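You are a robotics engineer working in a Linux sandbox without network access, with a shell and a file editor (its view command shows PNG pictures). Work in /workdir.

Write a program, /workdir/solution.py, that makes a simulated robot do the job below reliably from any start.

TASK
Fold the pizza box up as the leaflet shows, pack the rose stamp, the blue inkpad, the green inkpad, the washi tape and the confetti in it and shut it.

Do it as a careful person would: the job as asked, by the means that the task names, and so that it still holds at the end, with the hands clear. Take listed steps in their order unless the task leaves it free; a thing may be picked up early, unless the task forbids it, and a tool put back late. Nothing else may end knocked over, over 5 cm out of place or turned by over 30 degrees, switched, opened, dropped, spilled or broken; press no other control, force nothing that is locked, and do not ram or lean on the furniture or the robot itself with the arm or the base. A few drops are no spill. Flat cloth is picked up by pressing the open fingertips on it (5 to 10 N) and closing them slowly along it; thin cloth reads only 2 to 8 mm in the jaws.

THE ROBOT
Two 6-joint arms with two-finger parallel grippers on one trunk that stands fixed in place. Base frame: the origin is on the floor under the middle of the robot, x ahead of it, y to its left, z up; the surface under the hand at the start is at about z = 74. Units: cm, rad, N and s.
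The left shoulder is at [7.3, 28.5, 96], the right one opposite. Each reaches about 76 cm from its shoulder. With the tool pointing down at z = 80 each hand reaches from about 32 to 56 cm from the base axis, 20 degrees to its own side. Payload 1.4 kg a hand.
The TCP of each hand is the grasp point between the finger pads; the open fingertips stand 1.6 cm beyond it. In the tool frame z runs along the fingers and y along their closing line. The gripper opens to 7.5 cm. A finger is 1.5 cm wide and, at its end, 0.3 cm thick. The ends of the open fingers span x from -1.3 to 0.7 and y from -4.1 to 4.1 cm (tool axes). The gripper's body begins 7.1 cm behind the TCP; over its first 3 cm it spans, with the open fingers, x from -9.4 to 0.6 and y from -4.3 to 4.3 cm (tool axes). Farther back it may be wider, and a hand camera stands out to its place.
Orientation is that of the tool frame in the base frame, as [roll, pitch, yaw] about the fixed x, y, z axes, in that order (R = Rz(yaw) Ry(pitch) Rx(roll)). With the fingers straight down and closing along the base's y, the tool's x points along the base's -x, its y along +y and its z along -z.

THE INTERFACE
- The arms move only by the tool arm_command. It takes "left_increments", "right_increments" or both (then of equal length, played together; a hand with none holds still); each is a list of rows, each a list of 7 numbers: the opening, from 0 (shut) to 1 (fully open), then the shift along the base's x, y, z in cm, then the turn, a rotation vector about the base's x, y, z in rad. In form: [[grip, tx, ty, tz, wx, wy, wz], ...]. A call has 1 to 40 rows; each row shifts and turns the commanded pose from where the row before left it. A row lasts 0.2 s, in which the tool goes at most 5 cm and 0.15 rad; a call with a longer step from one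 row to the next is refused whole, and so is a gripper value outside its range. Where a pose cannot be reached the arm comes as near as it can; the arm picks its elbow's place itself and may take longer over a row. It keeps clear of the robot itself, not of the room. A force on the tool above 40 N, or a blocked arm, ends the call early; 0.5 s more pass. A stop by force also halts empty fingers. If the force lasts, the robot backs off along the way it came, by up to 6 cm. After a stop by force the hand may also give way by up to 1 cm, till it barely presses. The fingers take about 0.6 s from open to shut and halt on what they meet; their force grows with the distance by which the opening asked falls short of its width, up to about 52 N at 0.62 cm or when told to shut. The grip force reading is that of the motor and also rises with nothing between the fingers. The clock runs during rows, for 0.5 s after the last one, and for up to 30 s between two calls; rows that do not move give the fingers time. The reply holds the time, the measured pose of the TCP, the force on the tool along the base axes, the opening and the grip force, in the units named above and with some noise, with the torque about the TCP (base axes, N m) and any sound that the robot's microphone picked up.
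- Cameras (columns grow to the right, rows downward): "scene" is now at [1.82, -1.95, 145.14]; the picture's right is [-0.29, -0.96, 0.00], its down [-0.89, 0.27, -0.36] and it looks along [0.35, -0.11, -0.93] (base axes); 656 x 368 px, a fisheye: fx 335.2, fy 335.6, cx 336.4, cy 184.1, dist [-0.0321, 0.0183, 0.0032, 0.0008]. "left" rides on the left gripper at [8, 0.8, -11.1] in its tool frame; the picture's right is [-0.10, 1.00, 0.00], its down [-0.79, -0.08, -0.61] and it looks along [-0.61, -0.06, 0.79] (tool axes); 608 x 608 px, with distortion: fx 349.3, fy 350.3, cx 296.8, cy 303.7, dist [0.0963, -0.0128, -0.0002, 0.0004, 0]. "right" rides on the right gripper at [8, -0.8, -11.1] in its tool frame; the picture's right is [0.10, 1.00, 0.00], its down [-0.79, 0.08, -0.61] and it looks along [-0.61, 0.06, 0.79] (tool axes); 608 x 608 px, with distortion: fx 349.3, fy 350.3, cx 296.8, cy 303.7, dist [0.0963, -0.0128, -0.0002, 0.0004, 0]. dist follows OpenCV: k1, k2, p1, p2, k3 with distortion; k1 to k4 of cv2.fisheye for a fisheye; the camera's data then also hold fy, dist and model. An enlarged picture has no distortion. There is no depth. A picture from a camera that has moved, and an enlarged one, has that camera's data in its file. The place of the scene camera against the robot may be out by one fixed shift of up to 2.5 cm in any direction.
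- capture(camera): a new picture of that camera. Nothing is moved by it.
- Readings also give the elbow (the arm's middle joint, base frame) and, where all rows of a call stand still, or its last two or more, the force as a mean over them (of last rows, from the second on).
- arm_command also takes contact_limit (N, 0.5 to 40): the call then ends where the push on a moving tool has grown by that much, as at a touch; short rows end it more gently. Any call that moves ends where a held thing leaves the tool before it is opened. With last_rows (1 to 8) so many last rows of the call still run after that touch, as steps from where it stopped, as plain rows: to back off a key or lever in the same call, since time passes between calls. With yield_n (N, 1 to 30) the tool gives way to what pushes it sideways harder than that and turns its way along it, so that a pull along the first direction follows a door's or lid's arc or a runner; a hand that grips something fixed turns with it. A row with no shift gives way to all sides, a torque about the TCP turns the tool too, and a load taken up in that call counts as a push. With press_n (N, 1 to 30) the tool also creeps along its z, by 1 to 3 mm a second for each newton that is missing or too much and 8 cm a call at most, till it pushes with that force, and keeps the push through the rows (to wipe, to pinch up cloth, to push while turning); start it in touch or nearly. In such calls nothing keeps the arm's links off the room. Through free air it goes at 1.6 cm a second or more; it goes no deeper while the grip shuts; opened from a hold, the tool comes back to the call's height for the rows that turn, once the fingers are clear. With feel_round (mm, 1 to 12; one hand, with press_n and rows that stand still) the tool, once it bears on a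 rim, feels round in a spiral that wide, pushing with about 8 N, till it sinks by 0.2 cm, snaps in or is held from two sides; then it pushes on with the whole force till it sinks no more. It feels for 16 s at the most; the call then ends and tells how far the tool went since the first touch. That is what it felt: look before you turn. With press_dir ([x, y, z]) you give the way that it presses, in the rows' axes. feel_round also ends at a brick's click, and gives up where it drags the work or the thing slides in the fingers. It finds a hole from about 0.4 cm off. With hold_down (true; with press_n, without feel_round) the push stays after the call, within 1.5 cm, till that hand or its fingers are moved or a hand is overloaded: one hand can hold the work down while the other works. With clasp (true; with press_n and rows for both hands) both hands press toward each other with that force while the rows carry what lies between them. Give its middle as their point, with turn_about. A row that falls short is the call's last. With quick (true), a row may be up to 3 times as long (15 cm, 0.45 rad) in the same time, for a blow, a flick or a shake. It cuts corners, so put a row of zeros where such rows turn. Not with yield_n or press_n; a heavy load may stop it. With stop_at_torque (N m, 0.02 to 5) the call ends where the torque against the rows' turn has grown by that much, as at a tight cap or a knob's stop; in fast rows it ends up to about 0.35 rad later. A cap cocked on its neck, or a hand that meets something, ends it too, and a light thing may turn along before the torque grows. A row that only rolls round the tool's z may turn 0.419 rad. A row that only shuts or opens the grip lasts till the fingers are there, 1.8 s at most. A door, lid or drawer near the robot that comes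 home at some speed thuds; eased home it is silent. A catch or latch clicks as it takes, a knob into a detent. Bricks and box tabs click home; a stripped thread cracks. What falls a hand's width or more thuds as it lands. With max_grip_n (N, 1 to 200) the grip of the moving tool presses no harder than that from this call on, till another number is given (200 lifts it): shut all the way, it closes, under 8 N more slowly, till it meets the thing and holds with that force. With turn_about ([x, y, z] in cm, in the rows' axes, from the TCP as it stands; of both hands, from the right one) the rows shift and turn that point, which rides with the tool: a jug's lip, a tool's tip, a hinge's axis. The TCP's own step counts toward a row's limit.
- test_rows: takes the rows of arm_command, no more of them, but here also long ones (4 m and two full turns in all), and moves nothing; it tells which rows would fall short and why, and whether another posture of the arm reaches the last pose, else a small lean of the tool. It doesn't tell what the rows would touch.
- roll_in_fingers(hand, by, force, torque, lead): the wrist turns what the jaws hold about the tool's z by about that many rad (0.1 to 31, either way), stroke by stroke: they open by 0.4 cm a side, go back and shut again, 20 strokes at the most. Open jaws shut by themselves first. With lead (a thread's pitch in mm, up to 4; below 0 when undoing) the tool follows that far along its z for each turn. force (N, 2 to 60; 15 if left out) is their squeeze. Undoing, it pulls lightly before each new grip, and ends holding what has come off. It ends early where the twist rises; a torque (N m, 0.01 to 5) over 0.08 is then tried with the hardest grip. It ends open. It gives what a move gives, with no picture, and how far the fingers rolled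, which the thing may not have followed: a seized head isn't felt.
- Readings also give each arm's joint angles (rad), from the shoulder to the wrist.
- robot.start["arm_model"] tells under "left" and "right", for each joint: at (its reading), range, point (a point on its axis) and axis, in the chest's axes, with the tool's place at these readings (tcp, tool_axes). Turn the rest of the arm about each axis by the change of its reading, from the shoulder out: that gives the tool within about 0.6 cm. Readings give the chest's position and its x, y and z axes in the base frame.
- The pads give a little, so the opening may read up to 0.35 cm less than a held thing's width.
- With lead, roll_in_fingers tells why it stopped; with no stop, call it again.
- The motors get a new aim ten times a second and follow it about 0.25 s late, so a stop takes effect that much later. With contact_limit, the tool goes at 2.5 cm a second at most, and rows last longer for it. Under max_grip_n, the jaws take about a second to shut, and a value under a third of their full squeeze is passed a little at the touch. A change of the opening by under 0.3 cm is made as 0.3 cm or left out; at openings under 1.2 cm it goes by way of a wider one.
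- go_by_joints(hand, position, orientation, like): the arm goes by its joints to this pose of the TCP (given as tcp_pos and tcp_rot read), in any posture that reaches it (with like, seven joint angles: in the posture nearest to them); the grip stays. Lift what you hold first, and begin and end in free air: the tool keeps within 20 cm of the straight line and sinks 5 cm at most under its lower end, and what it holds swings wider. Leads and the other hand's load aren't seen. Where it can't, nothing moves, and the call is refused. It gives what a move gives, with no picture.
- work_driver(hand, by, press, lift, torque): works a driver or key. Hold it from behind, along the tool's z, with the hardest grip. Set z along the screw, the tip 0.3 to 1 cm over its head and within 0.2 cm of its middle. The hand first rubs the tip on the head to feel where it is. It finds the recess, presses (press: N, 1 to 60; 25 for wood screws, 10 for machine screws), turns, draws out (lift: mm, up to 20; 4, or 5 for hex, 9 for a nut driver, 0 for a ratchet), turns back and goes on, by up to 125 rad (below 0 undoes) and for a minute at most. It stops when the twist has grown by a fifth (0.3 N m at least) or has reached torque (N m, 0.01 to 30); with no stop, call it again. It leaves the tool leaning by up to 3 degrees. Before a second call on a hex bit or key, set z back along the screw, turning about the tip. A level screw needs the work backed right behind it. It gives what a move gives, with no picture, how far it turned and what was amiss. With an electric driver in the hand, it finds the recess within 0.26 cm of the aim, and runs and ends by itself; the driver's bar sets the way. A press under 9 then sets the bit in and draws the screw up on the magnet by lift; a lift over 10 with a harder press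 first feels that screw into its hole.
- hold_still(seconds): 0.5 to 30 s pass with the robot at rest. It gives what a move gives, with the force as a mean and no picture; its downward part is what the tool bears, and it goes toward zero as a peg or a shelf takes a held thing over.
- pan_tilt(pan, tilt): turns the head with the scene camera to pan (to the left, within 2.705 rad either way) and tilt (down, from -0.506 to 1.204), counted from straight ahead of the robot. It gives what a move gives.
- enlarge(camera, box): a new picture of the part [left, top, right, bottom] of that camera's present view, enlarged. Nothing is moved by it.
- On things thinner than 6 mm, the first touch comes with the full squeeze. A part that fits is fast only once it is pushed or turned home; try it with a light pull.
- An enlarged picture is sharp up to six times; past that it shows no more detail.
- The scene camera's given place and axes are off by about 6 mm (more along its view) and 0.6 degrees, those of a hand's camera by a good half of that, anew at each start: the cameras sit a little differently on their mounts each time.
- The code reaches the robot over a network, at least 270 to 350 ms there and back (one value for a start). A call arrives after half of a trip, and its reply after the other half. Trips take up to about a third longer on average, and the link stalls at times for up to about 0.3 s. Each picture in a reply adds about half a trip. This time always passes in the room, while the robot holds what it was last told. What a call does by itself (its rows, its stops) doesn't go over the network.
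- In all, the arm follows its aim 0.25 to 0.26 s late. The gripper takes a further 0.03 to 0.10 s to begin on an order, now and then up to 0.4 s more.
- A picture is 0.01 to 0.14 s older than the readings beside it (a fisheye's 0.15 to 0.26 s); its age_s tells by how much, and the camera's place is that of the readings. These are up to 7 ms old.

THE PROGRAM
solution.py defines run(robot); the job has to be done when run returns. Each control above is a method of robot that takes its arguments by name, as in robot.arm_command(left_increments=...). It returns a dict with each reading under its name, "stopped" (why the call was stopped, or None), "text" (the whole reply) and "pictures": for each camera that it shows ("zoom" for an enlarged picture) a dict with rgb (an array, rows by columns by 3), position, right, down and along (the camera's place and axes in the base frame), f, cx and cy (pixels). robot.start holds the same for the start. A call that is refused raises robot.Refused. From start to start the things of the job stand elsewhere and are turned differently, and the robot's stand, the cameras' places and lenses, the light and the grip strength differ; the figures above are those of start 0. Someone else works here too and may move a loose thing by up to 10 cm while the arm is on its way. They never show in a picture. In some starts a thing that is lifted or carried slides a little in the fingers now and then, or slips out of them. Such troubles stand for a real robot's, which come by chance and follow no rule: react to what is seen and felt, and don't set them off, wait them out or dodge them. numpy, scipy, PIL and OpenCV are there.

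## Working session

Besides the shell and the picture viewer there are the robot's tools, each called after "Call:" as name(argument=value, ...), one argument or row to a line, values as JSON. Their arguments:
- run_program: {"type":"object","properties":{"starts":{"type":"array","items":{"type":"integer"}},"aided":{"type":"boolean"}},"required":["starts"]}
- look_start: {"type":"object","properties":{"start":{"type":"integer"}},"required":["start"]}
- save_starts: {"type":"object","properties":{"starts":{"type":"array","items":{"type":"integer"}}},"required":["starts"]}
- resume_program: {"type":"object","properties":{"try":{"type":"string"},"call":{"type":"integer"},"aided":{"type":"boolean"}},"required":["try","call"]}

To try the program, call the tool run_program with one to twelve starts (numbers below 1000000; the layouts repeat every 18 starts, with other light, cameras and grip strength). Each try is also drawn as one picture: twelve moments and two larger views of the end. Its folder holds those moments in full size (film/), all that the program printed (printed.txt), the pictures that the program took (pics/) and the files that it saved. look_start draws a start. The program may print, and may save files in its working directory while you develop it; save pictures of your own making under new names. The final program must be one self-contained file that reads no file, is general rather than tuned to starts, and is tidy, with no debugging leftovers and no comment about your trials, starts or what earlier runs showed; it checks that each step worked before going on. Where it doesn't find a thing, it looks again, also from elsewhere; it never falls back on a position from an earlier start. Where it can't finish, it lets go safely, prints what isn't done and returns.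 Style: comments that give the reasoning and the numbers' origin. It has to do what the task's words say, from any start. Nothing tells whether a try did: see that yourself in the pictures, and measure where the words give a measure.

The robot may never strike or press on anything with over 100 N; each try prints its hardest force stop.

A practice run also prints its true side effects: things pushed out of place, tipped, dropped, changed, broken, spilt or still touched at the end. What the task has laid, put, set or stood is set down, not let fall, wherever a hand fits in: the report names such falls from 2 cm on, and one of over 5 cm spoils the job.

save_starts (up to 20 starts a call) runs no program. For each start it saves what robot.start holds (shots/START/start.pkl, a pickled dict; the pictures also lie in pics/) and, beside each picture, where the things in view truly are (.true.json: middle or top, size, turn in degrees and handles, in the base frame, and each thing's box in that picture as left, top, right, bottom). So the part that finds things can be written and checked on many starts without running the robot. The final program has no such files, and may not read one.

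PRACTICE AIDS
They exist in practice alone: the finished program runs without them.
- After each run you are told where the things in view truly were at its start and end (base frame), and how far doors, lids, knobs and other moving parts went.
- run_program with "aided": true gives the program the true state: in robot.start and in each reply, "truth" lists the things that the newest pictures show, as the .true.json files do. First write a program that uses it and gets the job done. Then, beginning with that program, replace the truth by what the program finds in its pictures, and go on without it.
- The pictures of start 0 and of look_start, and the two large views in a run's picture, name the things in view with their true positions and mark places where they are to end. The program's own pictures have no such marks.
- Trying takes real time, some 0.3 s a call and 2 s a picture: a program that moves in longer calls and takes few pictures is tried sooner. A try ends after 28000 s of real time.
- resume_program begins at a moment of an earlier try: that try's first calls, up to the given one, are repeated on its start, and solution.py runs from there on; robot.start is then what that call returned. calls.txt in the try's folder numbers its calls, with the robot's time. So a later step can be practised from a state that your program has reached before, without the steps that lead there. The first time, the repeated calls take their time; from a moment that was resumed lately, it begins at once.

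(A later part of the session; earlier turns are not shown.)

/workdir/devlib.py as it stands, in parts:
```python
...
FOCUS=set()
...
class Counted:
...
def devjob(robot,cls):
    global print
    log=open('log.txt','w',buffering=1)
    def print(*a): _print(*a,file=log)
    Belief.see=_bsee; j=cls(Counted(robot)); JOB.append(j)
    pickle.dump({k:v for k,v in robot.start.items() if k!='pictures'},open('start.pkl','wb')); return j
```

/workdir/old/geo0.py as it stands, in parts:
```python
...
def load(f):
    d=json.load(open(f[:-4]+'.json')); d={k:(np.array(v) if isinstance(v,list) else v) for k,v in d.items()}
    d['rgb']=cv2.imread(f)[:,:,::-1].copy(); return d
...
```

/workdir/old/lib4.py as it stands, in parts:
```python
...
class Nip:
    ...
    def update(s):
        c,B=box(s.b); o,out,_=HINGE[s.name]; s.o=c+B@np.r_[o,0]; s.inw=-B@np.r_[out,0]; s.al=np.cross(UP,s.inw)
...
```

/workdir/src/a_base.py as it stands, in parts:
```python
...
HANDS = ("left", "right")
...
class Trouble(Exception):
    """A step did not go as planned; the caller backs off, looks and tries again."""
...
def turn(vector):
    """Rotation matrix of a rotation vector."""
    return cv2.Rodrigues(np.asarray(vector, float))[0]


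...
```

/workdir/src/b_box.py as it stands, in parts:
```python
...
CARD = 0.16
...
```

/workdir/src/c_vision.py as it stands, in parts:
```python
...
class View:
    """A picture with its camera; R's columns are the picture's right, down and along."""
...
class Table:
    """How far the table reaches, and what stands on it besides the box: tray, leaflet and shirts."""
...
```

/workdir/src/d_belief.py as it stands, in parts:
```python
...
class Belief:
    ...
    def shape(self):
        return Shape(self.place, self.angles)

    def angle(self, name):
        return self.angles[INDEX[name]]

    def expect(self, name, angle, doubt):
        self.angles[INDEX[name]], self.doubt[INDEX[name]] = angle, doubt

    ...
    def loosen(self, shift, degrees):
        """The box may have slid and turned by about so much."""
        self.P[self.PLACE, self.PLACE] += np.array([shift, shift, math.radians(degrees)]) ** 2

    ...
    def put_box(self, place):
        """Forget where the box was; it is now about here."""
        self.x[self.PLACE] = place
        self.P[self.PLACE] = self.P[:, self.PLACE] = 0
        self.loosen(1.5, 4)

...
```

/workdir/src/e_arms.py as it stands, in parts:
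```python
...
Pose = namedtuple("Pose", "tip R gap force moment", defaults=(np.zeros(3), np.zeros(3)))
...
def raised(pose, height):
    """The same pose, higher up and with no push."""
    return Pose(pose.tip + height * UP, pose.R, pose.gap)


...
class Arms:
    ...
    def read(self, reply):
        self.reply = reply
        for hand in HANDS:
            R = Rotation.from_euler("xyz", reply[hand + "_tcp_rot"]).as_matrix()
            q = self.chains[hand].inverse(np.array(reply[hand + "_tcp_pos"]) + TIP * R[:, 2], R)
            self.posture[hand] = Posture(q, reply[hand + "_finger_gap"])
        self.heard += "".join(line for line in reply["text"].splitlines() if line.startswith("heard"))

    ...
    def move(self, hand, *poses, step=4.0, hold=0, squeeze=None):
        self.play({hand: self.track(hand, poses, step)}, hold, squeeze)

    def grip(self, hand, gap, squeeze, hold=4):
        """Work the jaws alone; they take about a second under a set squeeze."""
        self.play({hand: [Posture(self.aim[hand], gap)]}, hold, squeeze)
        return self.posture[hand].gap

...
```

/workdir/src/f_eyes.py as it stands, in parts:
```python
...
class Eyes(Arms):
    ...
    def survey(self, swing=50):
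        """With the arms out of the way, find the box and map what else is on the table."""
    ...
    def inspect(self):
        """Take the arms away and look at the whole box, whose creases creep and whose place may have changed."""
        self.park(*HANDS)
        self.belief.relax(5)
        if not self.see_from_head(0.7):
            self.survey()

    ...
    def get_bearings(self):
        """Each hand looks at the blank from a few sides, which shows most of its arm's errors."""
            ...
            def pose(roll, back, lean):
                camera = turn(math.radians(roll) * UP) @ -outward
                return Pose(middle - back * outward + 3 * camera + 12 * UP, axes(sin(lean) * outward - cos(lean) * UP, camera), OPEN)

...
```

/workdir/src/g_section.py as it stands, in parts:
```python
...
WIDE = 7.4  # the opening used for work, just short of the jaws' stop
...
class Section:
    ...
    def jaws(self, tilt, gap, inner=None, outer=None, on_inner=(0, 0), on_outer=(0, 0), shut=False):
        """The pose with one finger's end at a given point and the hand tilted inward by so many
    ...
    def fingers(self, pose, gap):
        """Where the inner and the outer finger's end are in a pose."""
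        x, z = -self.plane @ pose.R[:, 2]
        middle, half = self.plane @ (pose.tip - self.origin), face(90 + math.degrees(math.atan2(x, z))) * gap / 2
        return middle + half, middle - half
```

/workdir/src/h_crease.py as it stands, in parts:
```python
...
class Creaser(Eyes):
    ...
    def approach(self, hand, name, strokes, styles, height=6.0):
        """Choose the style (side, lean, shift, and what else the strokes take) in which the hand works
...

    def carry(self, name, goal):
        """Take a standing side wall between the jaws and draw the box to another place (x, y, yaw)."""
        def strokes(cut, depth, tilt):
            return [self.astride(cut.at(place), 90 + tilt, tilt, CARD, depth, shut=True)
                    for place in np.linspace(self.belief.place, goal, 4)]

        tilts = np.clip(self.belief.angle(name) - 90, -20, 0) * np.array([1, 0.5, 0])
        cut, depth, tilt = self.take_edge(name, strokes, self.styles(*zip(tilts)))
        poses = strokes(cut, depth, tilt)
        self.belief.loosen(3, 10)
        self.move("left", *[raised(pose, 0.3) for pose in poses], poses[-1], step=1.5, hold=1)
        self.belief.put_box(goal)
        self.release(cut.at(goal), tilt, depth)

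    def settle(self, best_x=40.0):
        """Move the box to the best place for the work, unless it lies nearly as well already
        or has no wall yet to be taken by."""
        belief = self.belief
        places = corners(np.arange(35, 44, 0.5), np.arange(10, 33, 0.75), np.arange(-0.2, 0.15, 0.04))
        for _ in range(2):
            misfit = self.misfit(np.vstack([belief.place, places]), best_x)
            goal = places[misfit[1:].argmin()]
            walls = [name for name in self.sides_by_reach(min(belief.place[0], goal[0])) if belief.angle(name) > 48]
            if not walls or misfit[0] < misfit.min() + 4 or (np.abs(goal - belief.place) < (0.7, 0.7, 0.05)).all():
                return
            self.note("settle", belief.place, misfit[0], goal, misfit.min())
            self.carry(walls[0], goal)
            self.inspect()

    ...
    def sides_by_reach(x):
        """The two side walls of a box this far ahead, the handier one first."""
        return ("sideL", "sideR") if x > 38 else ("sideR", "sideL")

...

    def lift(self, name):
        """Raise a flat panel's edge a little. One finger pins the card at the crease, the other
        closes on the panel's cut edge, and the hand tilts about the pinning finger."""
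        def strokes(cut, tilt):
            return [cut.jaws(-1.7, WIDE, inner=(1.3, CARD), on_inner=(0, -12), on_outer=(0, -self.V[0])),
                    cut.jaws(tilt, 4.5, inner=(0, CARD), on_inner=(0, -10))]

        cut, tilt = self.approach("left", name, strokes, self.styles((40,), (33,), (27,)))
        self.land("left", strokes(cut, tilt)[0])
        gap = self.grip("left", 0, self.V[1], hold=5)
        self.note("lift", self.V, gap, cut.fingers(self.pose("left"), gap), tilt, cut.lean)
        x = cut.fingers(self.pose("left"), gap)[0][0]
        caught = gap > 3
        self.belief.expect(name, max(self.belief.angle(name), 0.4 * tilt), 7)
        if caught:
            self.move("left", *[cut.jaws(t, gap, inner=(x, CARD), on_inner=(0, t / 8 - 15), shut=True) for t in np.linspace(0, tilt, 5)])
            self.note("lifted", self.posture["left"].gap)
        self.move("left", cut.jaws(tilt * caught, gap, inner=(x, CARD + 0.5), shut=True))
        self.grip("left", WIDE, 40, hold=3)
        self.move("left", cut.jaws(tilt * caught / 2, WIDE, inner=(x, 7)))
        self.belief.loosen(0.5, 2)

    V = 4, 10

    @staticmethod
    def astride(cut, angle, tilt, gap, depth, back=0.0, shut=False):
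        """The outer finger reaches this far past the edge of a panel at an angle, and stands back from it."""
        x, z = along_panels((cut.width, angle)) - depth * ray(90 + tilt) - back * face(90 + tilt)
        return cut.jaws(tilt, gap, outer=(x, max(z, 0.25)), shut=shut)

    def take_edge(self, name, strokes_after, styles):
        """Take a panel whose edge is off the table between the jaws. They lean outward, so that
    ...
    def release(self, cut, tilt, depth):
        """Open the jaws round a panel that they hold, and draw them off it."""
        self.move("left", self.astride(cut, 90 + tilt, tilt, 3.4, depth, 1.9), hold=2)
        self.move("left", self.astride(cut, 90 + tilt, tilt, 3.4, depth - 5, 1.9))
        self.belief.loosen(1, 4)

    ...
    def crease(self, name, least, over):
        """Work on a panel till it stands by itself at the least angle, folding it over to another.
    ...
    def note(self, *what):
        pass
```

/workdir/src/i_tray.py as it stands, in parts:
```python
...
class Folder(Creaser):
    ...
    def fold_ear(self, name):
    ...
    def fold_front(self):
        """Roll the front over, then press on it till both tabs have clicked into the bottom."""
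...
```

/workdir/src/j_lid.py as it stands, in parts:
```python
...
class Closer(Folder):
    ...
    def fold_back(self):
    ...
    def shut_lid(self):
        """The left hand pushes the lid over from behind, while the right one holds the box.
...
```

```bash
cd /workdir && cat src/c_vision.py src/d_belief.py
```

```text
# ---------------------------------------------------------------- pictures

class View:
    """A picture with its camera; R's columns are the picture's right, down and along."""

    def __init__(self, picture):
        self.rgb = picture["rgb"]
        self.p = np.array(picture["position"], float)
        u, _, vt = np.linalg.svd(np.column_stack([picture[k] for k in ("right", "down", "along")]))
        self.R = u @ vt
        self.f = np.array([picture["f"], picture.get("fy", picture["f"])], float)
        self.c = np.array([picture["cx"], picture["cy"]], float)
        self.model, self.dist = picture.get("model"), picture.get("dist")
        self.size = np.array(self.rgb.shape[1::-1])
        self.hidden = np.zeros(self.rgb.shape[:2], np.uint8)  # where the robot is in the way

    def project(self, points):
        X, Y, Z = np.moveaxis((np.asarray(points, float) - self.p) @ self.R, -1, 0)
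        if self.model == "fisheye":
            r = np.maximum(np.hypot(X, Y), 1e-9)
            t = np.arctan2(r, Z)
            k = self.dist
            scale = t * (1 + k[0] * t**2 + k[1] * t**4 + k[2] * t**6 + k[3] * t**8) / r
            x, y = X * scale, Y * scale
        else:
            Z = np.maximum(Z, 0.3)
            x, y = X / Z, Y / Z
            if self.model == "radial":
                k1, k2, p1, p2, k3 = self.dist
                r2 = np.minimum(x * x + y * y, 2.0)  # the polynomial holds only within the picture
                s = 1 + k1 * r2 + k2 * r2**2 + k3 * r2**3
                x, y = (x * s + 2 * p1 * x * y + p2 * (r2 + 2 * x * x),
                        y * s + p1 * (r2 + 2 * y * y) + 2 * p2 * x * y)
        return np.stack([x, y], -1) * self.f + self.c

    def hide(self, points, margin):
        """Mark the convex part with these corners, and a margin in pixels, as hidden."""
        points = points[(points - self.p) @ self.R[:, 2] > 1.5]
        if len(points) > 2:
            hull = cv2.convexHull(np.clip(self.project(points), -3000, 3000).astype(np.int32))
            cv2.fillPoly(self.hidden, [hull], 1)
            cv2.polylines(self.hidden, [hull], True, 1, 2 * margin)

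    def shows(self, pixels):
        """Which of these pixels lie in the picture, and clear of the robot."""
        inside = ((pixels > 4) & (pixels < self.size - 5)).all(-1)
        x, y = np.moveaxis(np.clip(pixels, 0, self.size - 1).astype(int), -1, 0)
        return inside & (self.hidden[y, x] == 0)


def redness(rgb):
    """0.45 to 0.65 on the card in light or shade, under 0.15 on its cut edges and on all else nearby."""
    return (rgb[..., 0] - rgb[..., 1]) / (rgb[..., 0] + rgb[..., 1] + 12)


class Edges:
    """The steps in a picture that have red card on their redder side, filed by place and direction."""

    TURNED = 45.0  # a step turned by one rad is as unlike as one that lies this many pixels away
    KIND = 10.0  # and so much for card against card in place of card against something else

    def __init__(self, view):
        rgb = cv2.GaussianBlur(view.rgb.astype(np.float32), (0, 0), 1.1)
        excess = rgb[..., 0] - rgb[..., 1]
        level = (cv2.dilate(excess, np.ones((7, 7))).clip(0) + 40) / 150  # steps in the shade count as much
        gx, gy = (cv2.Sobel(excess, cv2.CV_32F, *order) / level for order in ((1, 0), (0, 1)))
        y, x = np.nonzero(cv2.Canny(gx.astype(np.int16), gy.astype(np.int16), 20, 36, L2gradient=True))
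        down = -unit(np.c_[gx[y, x], gy[y, x]])
        place = np.c_[x, y].astype(float)
        red = redness(rgb)
        inner, outer = (ndimage.map_coordinates(red, (place + s * down).T[::-1], order=1, mode="nearest")
                        for s in (-2.5, 2.5))
        keep = (inner > 0.27) & view.shows(place)
        self.place, self.down = place[keep], down[keep]
        contrast = np.clip(1.3 * (1 - outer[keep] / inner[keep]), 0, 1)
        self.tree = cKDTree(np.c_[self.place, self.TURNED * self.down, self.KIND * contrast])

    def match(self, pixels, normals, contrast):
        """For each expected step, the offset to the likest one seen and how unlike it is otherwise."""
        if len(self.place) == 0 or len(pixels) == 0:
            return np.zeros(len(pixels)), np.full(len(pixels), 1e3)
        far, k = self.tree.query(np.c_[pixels, self.TURNED * normals, self.KIND * contrast])
        either = np.flatnonzero(contrast == 0)  # between two faces of card either one may be the brighter
        far2, k2 = self.tree.query(np.c_[pixels, -self.TURNED * normals, contrast][either])
        better = far2 < far[either]
        far[either[better]], k[either[better]] = far2[better], k2[better]
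        offset = dots(self.place[k] - pixels, normals)
        return offset, np.sqrt(np.maximum(far**2 - offset**2, 0))


def expected_edges(shape, view):
    """The steps that a shape should show: panel, point, direction across (away from the red), contrast.

    A face's outline shows against the room, against its own pale cut edge, or by a change of
    shade against another panel. A cut edge's far border shows where card lies behind it."""
    point, out, normal = shape.rim()
    ray = unit(point - view.p)
    facing = -dots(normal, ray)
    strip = RIM_CUT & (-dots(out, ray) > 0.3)
    near = np.sign(facing)[:, None] * normal
    across = unit(np.cross(np.cross(normal, out), ray))
    across *= np.sign(dots(across, np.where(strip[:, None], -near, out)))[:, None]
    seen = view.shows(view.project(point)) & (ray @ view.R[:, 2] > 0.3)
    first, second = np.flatnonzero(seen & (strip | (np.abs(facing) > 0.12))), np.flatnonzero(seen & strip)
    both, sign = np.r_[first, second], np.r_[np.ones(len(first)), -np.ones(len(second))][:, None]
    point, across = point[both] + sign * near[both] * CARD / 2, sign * across[both]
    panel, strip, rows = RIM_PANEL[both], strip[both], np.arange(len(both))

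    inner, outer = shape.hits(view.p, point - 0.2 * across), shape.hits(view.p, point + 0.25 * across)
    outer[rows, panel] = np.inf
    inner_gap, outer_gap = inner.min(1), outer.min(1)
    red_inside = np.isfinite(inner_gap) & ((inner.argmin(1) == panel) | (strip & (inner_gap > -0.3)))
    other = shape.R[outer.argmin(1), :, 2]
    shaded = (outer_gap > -0.8) & ((np.abs(dots(other, normal[both])) < 0.8) | (outer_gap > 1.5))
    bare = np.isinf(outer_gap)
    keep = red_inside & (bare | np.where(strip, outer_gap > 0.6, shaded))
    contrast = np.where(bare, 1.0, np.where(strip, 0.7, 0.0))
    along = np.cross(normal, out)[both]
    return panel[keep], point[keep], across[keep], along[keep], contrast[keep]


Match = namedtuple("Match", "offset unlike weight slopes panel pixels across")


def match_shape(shape, view, edges):
    """Lay a shape over a picture. For each expected step: the offset to the one seen and its
    unlikeness (cm), a weight, and how the step moves with a shift and a turn (rad) of the whole
    and with each crease (degrees)."""
    panel, point, across, along, contrast = expected_edges(shape, view)
    pixels = view.project(point)
    spread = np.stack([(view.project(point + 0.01 * e) - pixels) * 100 for e in np.eye(3)], -1)
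    run, step = np.einsum("nij,nj->ni", spread, along), np.einsum("nij,nj->ni", spread, across)
    normals = unit(run[:, ::-1] * (1, -1))
    normals *= np.sign(dots(normals, step))[:, None]
    scale = np.maximum(dots(normals, step), 1e-3)  # pixels a cm
    offset, unlike = edges.match(pixels, normals, contrast)
    slope = np.einsum("ni,nij->nj", normals, spread) / scale[:, None]
    pivots = np.einsum("kij,kj->ki", shape.R, PIVOTS) + shape.t
    creases = np.einsum("kij,kj->ki", shape.R, CREASES)
    moment = np.cross(point, slope)
    by_crease = (moment @ creases.T + slope @ np.cross(pivots, creases).T) * CARRIED[panel] * math.pi / 180
    weight = np.minimum(np.linalg.norm(run, axis=1) / scale, 1) * np.where(contrast > 0, 1, 0.4)
    slopes = np.c_[slope, np.cross(point - shape.t[0], slope), by_crease]
    return Match(offset / scale, np.maximum(unlike - 9, 0) / scale, weight, slopes, panel, pixels, normals / scale[:, None])


def shared_weights(m):
    """The weights of a match, shared out where several expected steps claim the same one in the picture."""
    apart = m.pixels[None] - m.pixels[:, None]
    across, along = (np.abs(np.einsum("ijk,ik->ij", apart, way)) for way in (m.across, m.across[:, ::-1] * (1, -1)))
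    same = (unit(m.across) @ unit(m.across).T > 0.7) * np.clip(2 - across / 0.2, 0, 1) * np.clip(1 - along / RIM_STEP, 0, 1)
    return m.weight / np.maximum(same @ m.weight, 1)


def finger_end(view, guess):
    """The pixel of a finger's end near a guess, or None unless it stands dark against a light ground."""
    x, y = np.round(guess).astype(int) - (30, 30)
    light = cv2.GaussianBlur(view.rgb[y:y + 75, x:x + 61].max(2).astype(np.float32), (0, 0), 0.7)
    light = cv2.resize(light, None, fx=4, fy=4, interpolation=cv2.INTER_LINEAR)
    finger, ground = np.percentile(light[-60:], 20), np.percentile(light[:120], 15)
    if ground < finger + 35:
        return None
    labels, _ = ndimage.label(light < (finger + ground) / 2)
    dark = labels == np.bincount(labels[-1], minlength=2)[1:].argmax() + 1
    top = dark.any(1).argmax()
    if top == 0 or not 20 < dark[top + 16].sum() < 56:  # 4 pixels down it is about 9 wide
        return None
    return np.array([x + np.nonzero(dark[top:top + 16])[1].mean() / 4, y + top / 4]) - 0.375


CELL = 0.4  # cm a pixel of the map of the table
MAP_X, MAP_Y = np.arange(8, 84, CELL), np.arange(-60, 80, CELL)


def cells(points):
    """Column and row of the map for places on the table."""
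    return (np.asarray(points)[..., 1::-1] - (MAP_Y[0], MAP_X[0])) / CELL


def from_above(view, height=0.0):
    """The picture laid flat on a level at this height over the table, and where it shows anything."""
    pixels = view.project(np.stack(np.broadcast_arrays(MAP_X[:, None], MAP_Y, TABLE + height), -1))
    flat = cv2.remap(view.rgb, pixels.astype(np.float32), None, cv2.INTER_LINEAR)
    return flat.astype(np.float32), view.shows(pixels)


def silhouette(shape, view):
    """The cells of the map that the box covers as this camera sees it."""
    mask = np.zeros((len(MAP_X), len(MAP_Y)), np.uint8)
    for k in range(len(NAMES)):
        rays = shape.outline(k) - view.p
        cv2.fillPoly(mask, [np.round(cells(view.p + rays * (TABLE - view.p[2]) / rays[:, 2:])).astype(np.int32)], 1)
    return mask


def distance_to(mask):
    return ndimage.distance_transform_edt(mask == 0) * CELL


def search_box(view, angles, yaws):
    """The place where the box's silhouette covers most red and has least of it round it."""
    flat, shown = from_above(view)
    red = np.where(redness(flat) > 0.28, 1, -1).astype(np.float32) * shown
    middle = len(MAP_X) // 2, len(MAP_Y) // 2 - 30  # about where the box is worked on
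    best = -np.inf, None
    for yaw in yaws:
        stamp = silhouette(Shape((MAP_X[middle[0]], MAP_Y[middle[1]], yaw), angles), view).astype(np.float32)
        stamp = 2 * stamp - cv2.dilate(stamp, np.ones((9, 9)))
        score = cv2.filter2D(red, -1, stamp, anchor=middle[::-1], borderType=cv2.BORDER_CONSTANT)
        row, column = np.unravel_index(score.argmax(), score.shape)
        best = max(best, (score.max(), (MAP_X[row], MAP_Y[column], yaw)), key=lambda found: found[0])
    return best[1]


class Table:
    """How far the table reaches, and what stands on it besides the box: tray, leaflet and shirts."""

    def __init__(self, view, shape):
        flat, shown = from_above(view)
        tone = np.log(cv2.GaussianBlur(flat, (0, 0), 1) + 5)
        tone = np.dstack([tone[..., 0] - tone[..., 1], tone[..., 0]])  # how warm, and how bright in red
        from_box = distance_to(silhouette(shape, view))
        box = from_box < 1.0

        # The table's own tone is a smooth function of the place, fitted to the cells that are like it.
        x, y = np.meshgrid(np.linspace(-1, 1, len(MAP_X)), np.linspace(-1, 1, len(MAP_Y)), indexing="ij")
        terms = np.dstack([np.ones_like(x), x, y, x * x, x * y, y * y])
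        off = tone - np.median(tone[shown & ~box & (from_box < 6)], 0)
        for _ in range(4):
            like = shown & ~box & (np.abs(off) < (0.035, 0.15)).all(2)
            off = tone - terms @ np.linalg.lstsq(terms[like], tone[like], rcond=None)[0]
        labels, _ = ndimage.label(ndimage.binary_opening(shown & (np.abs(off) < (0.06, 0.45)).all(2) | box, iterations=3))
        bare = np.argwhere(labels == np.bincount(labels[box]).argmax())[:, ::-1].astype(np.int32)
        table = cv2.fillConvexPoly(np.zeros(box.shape, np.uint8), cv2.convexHull(bare), 1) > 0

        # White is about 0.08 warmer than the table and 0.25 brighter; half of that parts the two.
        things = table & shown & ~box & (np.abs(off[..., 0]) / 0.08 + off[..., 1] / 0.25 > 1)
        things = ndimage.binary_opening(ndimage.binary_fill_holes(things), iterations=2)
        labels, count = ndimage.label(things)
        points = []
        for k in range(1, count + 1):
            part = labels == k
            if part.sum() * CELL**2 < 40:
                things &= ~part
            elif part[-1].any() and np.ptp(MAP_Y[part.any(0)]) > 35:
                # The leaflet, 42 by 30 cm, leans back at 60 degrees from its near edge.
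                columns = np.flatnonzero(part.any(0))[::3]
                foot = np.c_[MAP_X[part[:, columns].argmax(0)], MAP_Y[columns], np.full(len(columns), TABLE)]
                points += [foot + up * np.array([cos(60), 0, sin(60)]) for up in np.arange(0, 30, 1.5)]
            else:
                rows, columns = np.nonzero(part[::3, ::3])
                points.append(np.c_[MAP_X[3 * rows], MAP_Y[3 * columns], np.full(len(rows), TABLE + TRAY_RIM)])
        self.points = np.vstack(points + [np.empty((0, 3))])
        self.free = distance_to(things) - distance_to(~things)
        self.inside = distance_to(~table) - distance_to(table)

    @staticmethod
    def lookup(field, points):
        return ndimage.map_coordinates(field, np.moveaxis(cells(points), -1, 0)[::-1], order=1, mode="nearest")


# ---------------------------------------------------------------- what is where

class Belief:
    """The box's place and angles, and the errors of the arms and cameras, as one Kalman filter.

    The readings are degrees off, and differently so in each posture. But a picture of the box
    tells where the hand is against the box, which is what a fold needs. So each joint gets an
    error of five terms (constant, linear, square, sag, and one that holds only near the posture
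    of the last picture), and each picture corrects these along with the box."""

    MIDDLE = np.array([0.0, 0.8, 1.3, 0.8, 1.57, 0.0])  # a usual working posture
    SAG = np.radians([0.03, 0.03, 0.03, 0.6, 0.6, 0.6])  # rad a N m
    LOCAL = np.radians([0.25, 0.2, 0.3, 0.4, 0.4, 0.4])
    PLACE, SCENE = np.arange(3), np.arange(3, 9)
    JOINTS = {"left": np.arange(9, 39).reshape(6, 5), "right": np.arange(45, 75).reshape(6, 5)}
    MOUNT = {"left": np.arange(39, 45), "right": np.arange(75, 81)}

    def __init__(self, chains):
        self.chains = chains
        self.x = np.zeros(81)
        spread = np.zeros(81)
        spread[self.SCENE] = [1.5] * 3 + [0.012] * 3  # the stated errors of the cameras
        for hand in HANDS:
            spread[self.JOINTS[hand]] = np.c_[np.full(6, 0.04), np.full(6, 0.02), np.full(6, 0.005), self.SAG, self.LOCAL]
            spread[self.MOUNT[hand]] = [0.3] * 3 + [0.007] * 3
            self.x[self.JOINTS[hand][:, 3]] = self.SAG
        self.P = np.diag(spread**2)
        self.last_posture = {hand: self.MIDDLE for hand in HANDS}
        self.angles, self.doubt = np.zeros(len(NAMES)), np.full(len(NAMES), 0.3)

    @property
    def place(self):
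        return self.x[self.PLACE]

    def shape(self):
        return Shape(self.place, self.angles)

    def angle(self, name):
        return self.angles[INDEX[name]]

    def expect(self, name, angle, doubt):
        self.angles[INDEX[name]], self.doubt[INDEX[name]] = angle, doubt

    def relax(self, doubt):
        """No crease that has been folded is known to better than this; they creep."""
        self.doubt = np.where(self.angles > 3, np.maximum(self.doubt, doubt), self.doubt)

    def loosen(self, shift, degrees):
        """The box may have slid and turned by about so much."""
        self.P[self.PLACE, self.PLACE] += np.array([shift, shift, math.radians(degrees)]) ** 2

    def terms(self, hand, q):
        off = q - self.MIDDLE
        near = math.exp(-np.sum((q - self.last_posture[hand]) ** 2 * (4, 4, 2, 0.5, 0.5, 0.1)))
        return np.c_[np.ones(6), off, off**2, self.chains[hand].weight(q), np.full(6, near)]

    def joint_error(self, hand, q):
        return dots(self.terms(hand, q), self.x[self.JOINTS[hand]])

    def arm(self, hand, q):
        """Chain.forward for where the arm truly is when it reads q."""
        return self.chains[hand].forward(q + self.joint_error(hand, q))

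    def put_box(self, place):
        """Forget where the box was; it is now about here."""
        self.x[self.PLACE] = place
        self.P[self.PLACE] = self.P[:, self.PLACE] = 0
        self.loosen(1.5, 4)

    def take_in(self, H, surprise, noise):
        """The Kalman step for a measurement that depends on the state by H."""
        gain = self.P @ H.T @ np.linalg.inv(H @ self.P @ H.T + noise**2 * np.eye(len(H)))
        self.x += gain @ surprise
        self.P -= gain @ H @ self.P

    def arrive(self, hand, q):
        """The arm is in a new posture, so the local part of its error has partly faded."""
        near, local = self.terms(hand, q)[0, 4], self.JOINTS[hand][:, 4]
        self.x[local] *= near
        self.P[local] *= near
        self.P[:, local] *= near
        self.P[local, local] += (1.05 - near**2) * self.LOCAL**2
        self.last_posture[hand] = q

    def touch(self, hand, q, point, height):
        """This point of a hand is known to lie at this height."""
        _, _, points, dirs = self.arm(hand, q)
        self.arrive(hand, q)
        H = np.zeros((1, len(self.x)))
        H[0, self.JOINTS[hand]] = np.cross(dirs, point - points)[:, 2:] * self.terms(hand, q)
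        self.take_in(H, [height - point[2]], 0.08)

    def see_fingers(self, view, hand, posture):
        """Find how a hand's camera truly sits from where the open fingers' ends show. False if they don't."""
        tip, R, _, _ = self.chains[hand].forward(posture.q)
        ends = tip + corners((0.5,), (-posture.gap / 2 - 0.22, posture.gap / 2 + 0.22), (0,)) @ R.T
        mount = self.MOUNT[hand]

        def pixels(error):
            return view.project(view.p + (ends - view.p - R @ error[:3]) @ turn(R @ error[3:]))

        guess = pixels(self.x[mount])
        found = [finger_end(view, pixel) for pixel in guess]
        if any(pixel is None for pixel in found) or np.abs(found - guess).max() > 25:
            return False
        H = np.zeros((4, len(self.x)))
        H[:, mount] = np.column_stack([(pixels(self.x[mount] + 1e-3 * e) - guess).ravel() * 1e3 for e in np.eye(6)])
        self.take_in(H, (found - guess).ravel(), 1.0)
        return True

    def camera(self, view, camera, postures):
        """Put a view's camera where it is believed to be and mark what the robot hides in it.

        Returns a function that places the camera for any state, and the matrix by which errors
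        of the state show as a shift and turn of the box in this picture."""
        middle = np.array([*self.place[:2], TABLE])
        H = np.zeros((6, len(self.x)))
        H[[0, 1, 5], self.PLACE] = 1
        if camera == "scene":
            mount, p0, R0, frame = self.SCENE, view.p, view.R, np.eye(3)

            def put(x):
                view.p, view.R = p0 + x[mount[:3]], turn(x[mount[3:]]) @ R0
        else:
            q, chain, joints, mount = postures[camera].q, self.chains[camera], self.JOINTS[camera], self.MOUNT[camera]
            self.arrive(camera, q)
            terms = self.terms(camera, q)
            tip, frame, points, dirs = chain.forward(q)
            p0, R0 = frame.T @ (view.p - tip), frame.T @ view.R
            H[:, joints] = -np.vstack([np.cross(dirs, middle - points).T, dirs.T])[:, :, None] * terms

            def put(x):
                tip, R, _, _ = chain.forward(q + dots(terms, x[joints]))
                view.p, view.R = tip + R @ (p0 + x[mount[:3]]), R @ turn(x[mount[3:]]) @ R0
        put(self.x)
        H[:3, mount[:3]] = -frame
        H[:, mount[3:]] = -np.vstack([np.cross(frame.T, middle - view.p).T, frame])

        for hand, posture in postures.items():
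            tip, R, points, _ = self.arm(hand, posture.q)
            parts = hand_parts(posture.gap)
            for part in parts[:3] if hand == camera else parts:
                view.hide(tip + part @ R.T, 8)
            if hand != camera:
                ball = corners(*[(-3.2, 3.2)] * 3)
                for a, b in zip(points[1:5], points[2:]):
                    view.hide(np.vstack([a + ball, b + ball]), 4)
        return put, H

    def see(self, view, camera, postures, share=0.55):
        """Fit the box to a picture and take that in; not so, and False, unless this share of its edges is found."""
        put, H = self.camera(view, camera, postures)
        edges = Edges(view)
        S = H @ self.P @ H.T
        spread = self.P @ H.T @ np.linalg.inv(S)  # the likeliest change of state for a shift and turn
        prior = np.diag(np.r_[np.zeros(6), self.doubt**-2])
        prior[:6, :6] = np.linalg.inv(S)

        def overlay(z):
            x = self.x + spread @ z[:6]
            put(x)
            return match_shape(Shape(x[self.PLACE], self.angles + z[6:]), view, edges)

        def settle(z, reaches):
            """Gauss-Newton steps in which edges farther off than the reach (cm) count less and less."""
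            for reach in reaches:
                m = overlay(z)
                # Neighbouring points share their errors, so each counts as if good to 2 mm only.
                w = m.weight / (1 + (m.offset**2 + m.unlike**2) / reach**2) ** 2 / max(0.2, reach) ** 2
                told = m.slopes.T @ (w[:, None] * m.slopes)
                z = z + np.linalg.solve(told + prior, m.slopes.T @ (w * m.offset) - prior @ z)
            m = overlay(z)
            weight, found = shared_weights(m), np.exp(-(m.offset**2 + m.unlike**2) / 0.17**2)
            return weight @ (found - 0.35) - z @ prior @ z / 2, z, told, weight @ found, weight.sum()

        def best_of(fits):
            return max(fits, key=lambda fit: fit[0])

        coarse, fine = (1.5, 1.0, 0.7, 0.5, 0.35), (0.3, 0.2, 0.15, 0.12)
        zero = np.zeros(len(prior))
        best = best_of([settle(zero, coarse + fine), settle(zero, (0.5,) + fine)])
        for k in np.argsort(-self.doubt)[:np.sum(self.doubt > 4.5)]:
            # A crease that may be far from its expected angle is tried at many, 8 degrees apart.
            count = int(2.5 * self.doubt[k] / 8)
            starts = np.tile(best[1], (2 * count + 1, 1))
            starts[:, 6 + k] = 8 * np.arange(-count, count + 1)
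            other = best_of([settle(z, (0.5, 0.3)) for z in starts if -6 < self.angles[k] + z[6 + k] < 185])
            best = best_of([best, settle(other[1], fine)])
        _, z, told, found, expected = best
        self.fit = found, expected
        if found < 15 or found < share * expected:
            put(self.x)
            return False
        after = np.linalg.inv(told + prior)
        self.x += spread @ z[:6]
        self.P -= spread @ (S - after[:6, :6]) @ spread.T
        self.angles = self.angles + z[6:]
        self.doubt = np.sqrt(np.diag(after)[6:])
        put(self.x)
        return True
```

```bash
cd /workdir && cat lib.py x2.py; cat t5.py | head -40; ls shots/0 shots/0/pics 2>/dev/null; cat runs/060_start3/printed.txt | head -30
```

```text
import glob as _g
for _p in sorted(_g.glob('/workdir/src/*.py'))+['/workdir/devlib.py']: exec(compile(open(_p).read(),_p,'exec'))
fm=_f
def resee(f,prep=None,share=.55):
    import os
    d=pickle.load(open(f,'rb')); st=pickle.load(open(os.path.dirname(f)+'/start.pkl','rb'))
    b=Belief({h:Chain(st,h) for h in HANDS}); b.x,b.P,b.angles,b.doubt,b.last_posture=d['prior']
    v=View.__new__(View); v.__dict__=dict(d['view']); v.rgb=cv2.imdecode(d['png'],1); v.hidden=np.zeros(v.rgb.shape[:2],np.uint8); v.p,v.R=d['raw']
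    if prep: prep(b,d)
    t=time.process_time(); ok=b.see(v,d['camera'],{h:Posture(*q) for h,q in d['post'].items()},share); t=time.process_time()-t
    return ok,b,v,d,{k:round(b.angle(k)-a,1) for k,a in d['angles'].items() if abs(b.angle(k)-a)>2.5},t
def run(robot):
    j=devjob(robot,Closer); FOCUS.update({'sideL','sideR'})
    j.belief.put_box([40,15,0]); j.survey(180); j.get_bearings(); j.survey()
    j.crease('sideR',78,150); j.crease('sideL',78,150); j.note('sides')
    FOCUS.update({'earFL','earFR','earBL','earBR'})
    for e in ('earBL','earBR','earFL','earFR'): j.fold_ear(e)
    FOCUS.update({'front','top','inner'}); FOCUS.difference_update({'earBL','earBR'})
    j.fold_front(); j.note('done')
from lib import *
class Rb:
    Refused=Exception
    start=pickle.load(open('shots/3/start.pkl','rb'))
j=Closer(Rb()); j.note=lambda *a:None
def poses(cut):
    return dict(edge=cut.jaws(-8,3,outer=(-12.3,0)),edgeup=cut.jaws(-8,3,outer=(-12.3,6)),mid=cut.jaws(-15,3,outer=(-7,7.5)),high=cut.jaws(-35,3,outer=(0,10)),w0=j.wrench(cut,40,10),w1=j.wrench(cut,85,22),w2=j.wrench(cut,86,100),w3=j.wrench(cut,87,150),sq=cut.span((2.4,1.8),(-.3,1.8)))
for x in (37,41):
  for y in (15,18,22,25,29):
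    for lean,sh in ((0,0),(15,0),(30,0),(-15,0),(-30,0)):
        c=Section((x,y,0),'front',1,lean,sh)
        print(x,y,lean,' '.join(f'{k}{100*j.ease("right",[p]):4.0f}' for k,p in poses(c).items()))
print(c.along)
shots/0:
pics
start.pkl

shots/0/pics:
000_left.json
000_left.png
000_left.true.json
000_right.json
000_right.png
000_right.true.json
000_scene.json
000_scene.png
000_scene.true.json
Traceback (most recent call last):
  File "solution.py", line 1850, in run
    FOCUS.add(a); j.V=Vs[k%4]; j.crease(a,55,150); j.settle(39)
                                                   ~~~~~~~~^^^^
  File "solution.py", line 1257, in settle
    self.carry(walls[0], goal)
    ~~~~~~~~~~^^^^^^^^^^^^^^^^
  File "solution.py", line 1238, in carry
    cut, depth, tilt = self.take_edge(name, strokes, self.styles(*zip(tilts)))
                       ~~~~~~~~~~~~~~^^^^^^^^^^^^^^^^^^^^^^^^^^^^^^^^^^^^^^^^^
  File "solution.py", line 1310, in take_edge
    cut, tilt, *more = self.approach("left", name, strokes, styles, height=5)
                       ~~~~~~~~~~~~~^^^^^^^^^^^^^^^^^^^^^^^^^^^^^^^^^^^^^^^^^
  File "solution.py", line 1177, in approach
    style = self.choose(hand, styles, poses)
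  File "solution.py", line 854, in choose
    tried.append((self.ease(hand, poses_for(option), avoid), option))
                                  ~~~~~~~~~^^^^^^^^
  File "solution.py", line 1174, in poses
    first, *rest = strokes(section(style), *style[3:])
                   ~~~~~~~^^^^^^^^^^^^^^^^^^^^^^^^^^^^
  File "solution.py", line 1308, in strokes
    *strokes_after(cut, depth(cut, tilt), *more)]
     ~~~~~~~~~~~~~^^^^^^^^^^^^^^^^^^^^^^^^^^^^^^
TypeError: Creaser.carry.<locals>.strokes() missing 1 required positional argument: 'tilt'
```

```bash
cd /workdir && python - <<'E'
import re
p='src/h_crease.py'; s=open(p).read()
old=s[s.index("    def carry(self"):s.index("    def settle(self")]
new='''    def carry(self, name, goal):
        """Take a raised side wall between the jaws and draw the box to another place (x, y, yaw)."""
        def strokes(cut, depth, tilt):
            return [self.astride(cut.at(place), 90 + tilt, tilt, CARD, depth, shut=True)
                    for place in np.linspace(self.belief.place, goal, 4)]

        tilts = (-20, -12, -8) if self.belief.angle(name) < 48 else (-12, -20, 0)
        cut, depth, tilt, _ = self.take_edge(name, strokes, self.styles(*zip(tilts, tilts)))
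        poses = strokes(cut, depth, tilt)
        self.belief.loosen(3, 10)
        self.move("left", *[raised(pose, 0.3) for pose in poses], poses[-1], step=1.5, hold=1)
        self.belief.put_box(goal)
        self.belief.expect(name, max(self.belief.angle(name), 40), 8)
        self.release(cut.at(goal), tilt, depth)

'''
s=s.replace(old,new)
s=s.replace('''if belief.angle(name) > 48]
            if not walls''','''if belief.angle(name) >= 18]
            if not walls''')
old=s[s.index("    def lift(self"):s.index("    @staticmethod\n    def astride")]
new='''    def lift(self, name):
        """Raise a flat panel's edge a little. One finger pins the card at the crease, the other
        closes on the panel's cut edge, and the hand tilts about the pinning finger."""
        def strokes(cut, tilt):
            return [cut.jaws(-1.7, WIDE, inner=(1.3, CARD), on_inner=(0, -12), on_outer=(0, -6)),
                    cut.jaws(tilt, 4.5, inner=(0, CARD), on_inner=(0, -10))]

        styles = sorted(self.styles((40,), (33,), (27,)), key=lambda style: abs(style[1]) > 20)
        cut, tilt = self.approach("left", name, strokes, styles)
        self.land("left", strokes(cut, tilt)[0])
        gap = self.grip("left", 0, 12, hold=5)
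        self.note("lift", gap, cut.fingers(self.pose("left"), gap), tilt, cut.lean)
        self.belief.expect(name, max(self.belief.angle(name), 0.4 * tilt), 7)
        self.belief.loosen(0.5, 2)
        if gap < 3:
            raise Trouble("the finger slid over the card's edge")
        x = cut.fingers(self.pose("left"), gap)[0][0]
        # The jaws go on closing, by up to a centimetre, as the edge creeps up the pad.
        self.move("left", *[cut.jaws(t, gap, inner=(x, CARD), on_inner=(0, t / 8 - 15))._replace(gap=gap - 1.1)
                            for t in np.linspace(0, tilt, 5)])
        self.note("lifted", self.posture["left"].gap)
        self.move("left", cut.jaws(tilt, gap, inner=(x, CARD), on_inner=(0, -4)), hold=2)
        self.move("left", cut.jaws(tilt, gap, inner=(x, CARD + 1)), cut.jaws(tilt, WIDE, inner=(x, 2)),
                  cut.jaws(tilt / 2, WIDE, inner=(x, 7)), squeeze=40)

'''
s=s.replace(old,new)
open(p,'w').write(s)
E
cat > fake.py <<'E'
from lib import *
import traceback
class Fake:
    class Refused(Exception): pass
    def __init__(s,start):
        s.start=start; s.r={k:v for k,v in start.items() if k!='pictures'}; s.t=0; s.force=200; s.pose={h:(np.array(s.r[h+'_tcp_pos'],float),Rotation.from_euler('xyz',s.r[h+'_tcp_rot']).as_matrix()) for h in HANDS}
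    def arm_command(s,max_grip_n=None,**k):
        s.force=max_grip_n or s.force; s.r=dict(s.r,text='',stopped=None)
        for h in HANDS:
            rows=k.get(h+'_increments')
            if not rows: continue
            assert 1<=len(rows)<=40
            p,R=s.pose[h]
            for g,*d in rows:
                assert np.linalg.norm(d[:3])<=5 and np.linalg.norm(d[3:])<=.15 and 0<=g<=1,(g,d)
                p=p+d[:3]; R=turn(d[3:])@R
            s.pose[h]=p,R; n=len(rows)
            s.r[h+'_tcp_pos']=p; s.r[h+'_tcp_rot']=Rotation.from_matrix(R).as_euler('xyz')
            s.r[h+'_finger_gap']=max(g*7.5,s.held(h))
        s.t+=.2*n+.9; s.r['time']=s.t; return s.r
    def held(s,h): return {12:5.7,35:.72}.get(s.force,.16)
    def hold_still(s,seconds): return s.r
    def pan_tilt(s,**k): return s.r
def fakejob(k,cls,place=None):
    d=pickle.load(open(glob.glob(f'runs/057_start{k}/sv.pkl')[0],'rb')); st=pickle.load(open(f'shots/{k}/start.pkl','rb'))
    j=cls(Fake(st)); v=View.__new__(View); v.__dict__=dict(d['head']); j.head=v
    j.belief.x[:3]=d['x'][:3]; j.table=Table(v,j.belief.shape()); j.clutter=j.table.points
    if place is not None: j.belief.x[:3]=place
    j.see=lambda hand:True; j.see_from_head=lambda share=0:True
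    j.note=lambda *w:print(f'{j.robot.t:.0f}',*map(fm,w))
    def land(hand,pose): j.move(hand,raised(pose,1.2),pose)
    j.land=land
    return j
E
python - <<'E'
import pickle
d=pickle.load(open('/workdir/runs/057_start1/sv.pkl','rb')); print(type(d), d.keys() if isinstance(d,dict) else [type(x) for x in d])
E
cat t6.py | head -20
```

```text
<class 'dict'> dict_keys(['start', 'head', 'x', 'P', 'zoom', 'truth', 'post'])
from lib import *
ims=[]
for f in sorted(glob.glob('runs/05[67]_start*/sv.pkl')):
    d=pickle.load(open(f,'rb'))
    class Rb:
        Refused=Exception
        start=d['start']
    j=Closer(Rb()); j.note=lambda *a:None
    v=View.__new__(View); v.__dict__=d['head']; j.belief.x=d['x']; j.table=Table(v,j.belief.shape())
    places = corners(np.arange(35, 45, 0.75), np.arange(10, 33, 0.75), np.arange(-0.2, 0.15, 0.04))
    t=time.process_time(); m=j.misfit(places); t=time.process_time()-t; A=places[m.argmin()]
    im=from_above(v)[0].astype(np.uint8)[:,:,::-1].copy()
    im[j.table.free<0]//=2; im=cv2.resize(im,None,fx=2,fy=2)
    def draw(pl,c):
        sh=Shape(pl,j.belief.angles)
        for k in range(len(NAMES)): cv2.polylines(im,[(cells(sh.outline(k))*2).astype(np.int32)],True,c,1)
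    draw(A,(0,255,0))
    for n in ('sideL','sideR','earFL','earFR','earBL','earBR'): j.belief.expect(n,88,1)
    j.belief.expect('front',38,1); m2=j.misfit(places); B=places[m2.argmin()]; draw(B,(255,0,0))
    print(f[5:16],fm(j.belief.place*[1,1,57.3]),fm(A*[1,1,57.3]),fm(m.min()),fm(B*[1,1,57.3]),fm(m2.min()),f'{t:.2f}')
```

```bash
cd /workdir && cat > x2.py <<'E'
def job(j):
    for n in j.sides_by_reach(j.belief.place[0]): FOCUS.clear(); FOCUS.add(n); j.crease(n,78,150)
    j.note('sides')
    for e in ('earBL','earBR','earFL','earFR'): FOCUS.clear(); FOCUS.update({e,'side'+e[-1]}); j.fold_ear(e)
    FOCUS.clear(); FOCUS.update({'front','top','inner','earFL','earFR'})
    j.fold_front(); j.note('front done')
    for n in ('wingL','wingR'): FOCUS.clear(); FOCUS.add(n); j.crease(n,86,163)
    FOCUS.clear(); FOCUS.update({'back','lid','flap'}); j.fold_back(); j.note('back done')
    FOCUS.update({'wingL','wingR'}); j.shut_lid(); j.inspect(); j.note('shut')
def run(robot):
    import traceback
    j=devjob(robot,Closer)
    try:
        j.belief.put_box([40,15,0]); j.survey(180); j.get_bearings(); j.survey(); job(j)
    except Exception: print(traceback.format_exc())
E
cat > t8.py <<'E'
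from fake import *
exec(open('x2.py').read())
k=int(sys.argv[1]); j=fakejob(k,Closer,eval(sys.argv[2]) if len(sys.argv)>2 else None)
def lift(name,_l=j.lift): a=j.belief.angle(name); _l(name); j.belief.expect(name,12 if a<5 else 22,1)
j.lift=lift
t=time.process_time(); job(j); print('cpu',time.process_time()-t)
E
python t8.py 1 2>&1 | cut -c1-150 | grep -v -e pinch -e bent -e lifted -e '^[0-9]* lift ' | head -150
```

```text
0 angle sideL 0
0 style sideL [1 0 0 33] 0.22
18 angle sideL 12
18 style sideL [1 0 0 33] 0.22
38 angle sideL 22
38 settle [48.73 20.2 -0.16] 60.82 [40 15.25 -0.04] 0.03
38 style sideL [1 0 0 -20 -20] 0.38
59 style sideL [1 12 0 -20 38] 0.14
83 angle sideL 64.8
83 style sideL [1 0 0] 0.4
93 nip 4.6 150 5 0
102 angle sideL 80
102 angle sideR 0
102 style sideR [1 0 0 40] 0.29
119 angle sideR 12
119 style sideR [1 0 0 40] 0.29
136 angle sideR 22
136 style sideR [1 -12 0 -12 38] 0.19
157 angle sideR 64.8
157 style sideR [1 0 0] 0.27
166 nip 4.6 150 5 0
174 angle sideR 80
174 sides
174 ear earBL -1 0 0.56
174 pin [[0 -15] -90 25 -90] 0.55
193 rolled
208 ear earBR 1 0 0.54
208 pin [[0 -15] -90 25 -90] 0.47
229 rolled
246 ear earFL -1 0 0.3
246 pin [[6 -16.5] -73 41 -90] 0.25
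266 rolled
283 ear earFR 1 12 0.25
283 pin [[-6 -16.5] -125 41 45] 0.2
304 rolled
322 front is [0 0 0] 
322 front [1 0] 0.6
322 pin [[-2.5 0.8] 90 25 90] 0.43
336 edge 4.71
trying again: the finger didn't catch the front's edge
348 front is [0 0 0] 
348 front [1 0] 0.6
348 pin [[-2.5 0.8] 90 25 90] 0.43
362 edge 4.69
trying again: the finger didn't catch the front's edge
374 front is [0 0 0] 
374 front [1 0] 0.6
374 pin [[-2.5 0.8] 90 25 90] 0.43
388 edge 4.67
trying again: the finger didn't catch the front's edge
400 front is [0 0 0] 
400 front [1 0] 0.6
400 pin [[-2.5 0.8] 90 25 90] 0.43
414 edge 4.65
trying again: the finger didn't catch the front's edge
426 front is [0 0 0] 
426 front [1 0] 0.6
426 pin [[-2.5 0.8] 90 25 90] 0.43
439 edge 4.64
trying again: the finger didn't catch the front's edge
451 front is [0 0 0] 
451 front [1 0] 0.6
451 pin [[-2.5 0.8] 90 25 90] 0.43
465 edge 4.64
trying again: the finger didn't catch the front's edge
477 front is [0 0 0] 
477 front [1 0] 0.6
477 pin [[-2.5 0.8] 90 25 90] 0.43
491 edge 4.63
trying again: the finger didn't catch the front's edge
503 front is [0 0 0] 
503 front [1 0] 0.6
503 pin [[-2.5 0.8] 90 25 90] 0.43
517 edge 4.63
trying again: the finger didn't catch the front's edge
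529 front is [0 0 0] 
529 front [1 0] 0.6
529 pin [[-2.5 0.8] 90 25 90] 0.43
543 edge 4.63
trying again: the finger didn't catch the front's edge
554 front is [0 0 0] 
554 front [1 0] 0.6
554 pin [[-2.5 0.8] 90 25 90] 0.43
568 edge 4.63
trying again: the finger didn't catch the front's edge
580 front is [0 0 0] 
580 front [1 0] 0.6
580 pin [[-2.5 0.8] 90 25 90] 0.43
594 edge 4.63
trying again: the finger didn't catch the front's edge
606 front is [0 0 0] 
606 front [1 0] 0.6
606 pin [[-2.5 0.8] 90 25 90] 0.43
620 edge 4.63
trying again: the finger didn't catch the front's edge
Traceback (most recent call last):
  File "/workdir/t8.py", line 6, in <module>
    t=time.process_time(); job(j); print('cpu',time.process_time()-t)
                           ~~~^^^
  File "<string>", line 6, in job
  File "/workdir/src/i_tray.py", line 220, in fold_front
    raise GiveUp("the front wall doesn't lock")
lib.GiveUp: the front wall doesn't lock
```

```bash
cd /workdir && python - <<'E'
s=open('fake.py').read()
s=s.replace("    j.land=land\n","""    j.land=land
    last={}; mv,pl,ps=j.move,j.play,j.pose
    def play(tr,*a,**k):
        for h in tr: last.pop(h,None)
        pl(tr,*a,**k)
    def move(h,*p,**k): mv(h,*p,**k); last[h]=p[-1]
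    j.play,j.move,j.pose=play,move,lambda h: Pose(*last[h][:3]) if h in last else ps(h)
""")
open('fake.py','w').write(s)
E
python t8.py 1 2>&1 | cut -c1-150 | grep -v -e pinch -e bent -e lifted -e '^[0-9]* lift ' | sed -n '32,120p'
```

```text
266 rolled
283 ear earFR 1 12 0.25
283 pin [[-6 -16.5] -125 41 45] 0.2
304 rolled
322 front is [0 0 0] 
322 front [1 0] 0.6
322 pin [[-2.5 0.8] 90 25 90] 0.43
336 edge 0
344 edge 0
349 front up
360 front is [30 5 0] 
360 front [1 10] 0.35
360 pin [[-2.5 2] 90 25 90] 0.21
375 wrenched
383 down
385 shut 0.72
393 front is [90 83 97] 
393 style front [1 0 0] 0.72
412 front is [90 83 97] 
412 style front [1 0 4.5] 0.69
432 front is [90 83 97] 
432 style front [1 0 -4.5] 0.72
452 front is [90 83 97] 
452 style front [1 0 0] 0.72
473 front is [90 83 97] 
473 front done
473 angle wingL 0
473 style wingL [1 0 0 40] 0.38
492 angle wingL 12
492 style wingL [1 0 0 40] 0.38
512 angle wingL 22
512 style wingL [1 0 0 -20 38] 0.14
536 angle wingL 64.8
536 style wingL [1 0 0] 0.39
546 nip 4.59 163 5 0
555 angle wingL 87.8
555 angle wingR 0
555 style wingR [1 0 0 40] 0.45
571 angle wingR 12
571 style wingR [1 0 0 40] 0.45
586 angle wingR 22
586 style wingR [1 0 0 -12 38] 0.11
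606 angle wingR 64.8
606 style wingR [1 0 0] 0.56
614 nip 4.59 163 5 0
621 angle wingR 87.8
621 style flap [-1 0 0 40] 0.45
636 style flap [-1 0 0 40] 0.45
651 style front [1 0 0] 0.72
662 style flap [-1 20 0 -25] 0.11
669 raise 0.11
674 lid up
686 back done
686 shut [-1 15] 0.18
686 style front [1 0 0] 0.72
706 half
709 off
712 guide [61 70 3.2 0.7]
714 guide [63 85 3.2 1.4]
715 guide [64 98 3.2 2]
716 guide [67 112 3.2 2.5]
718 tuck 73 [2.06 7.3]
719 tuck 80 [1.76 6.5]
720 tuck 80 [1.16 6.2]
722 tuck 84 [0.56 6.2]
726 pressed
734 shut
cpu 8.218717739999999
```

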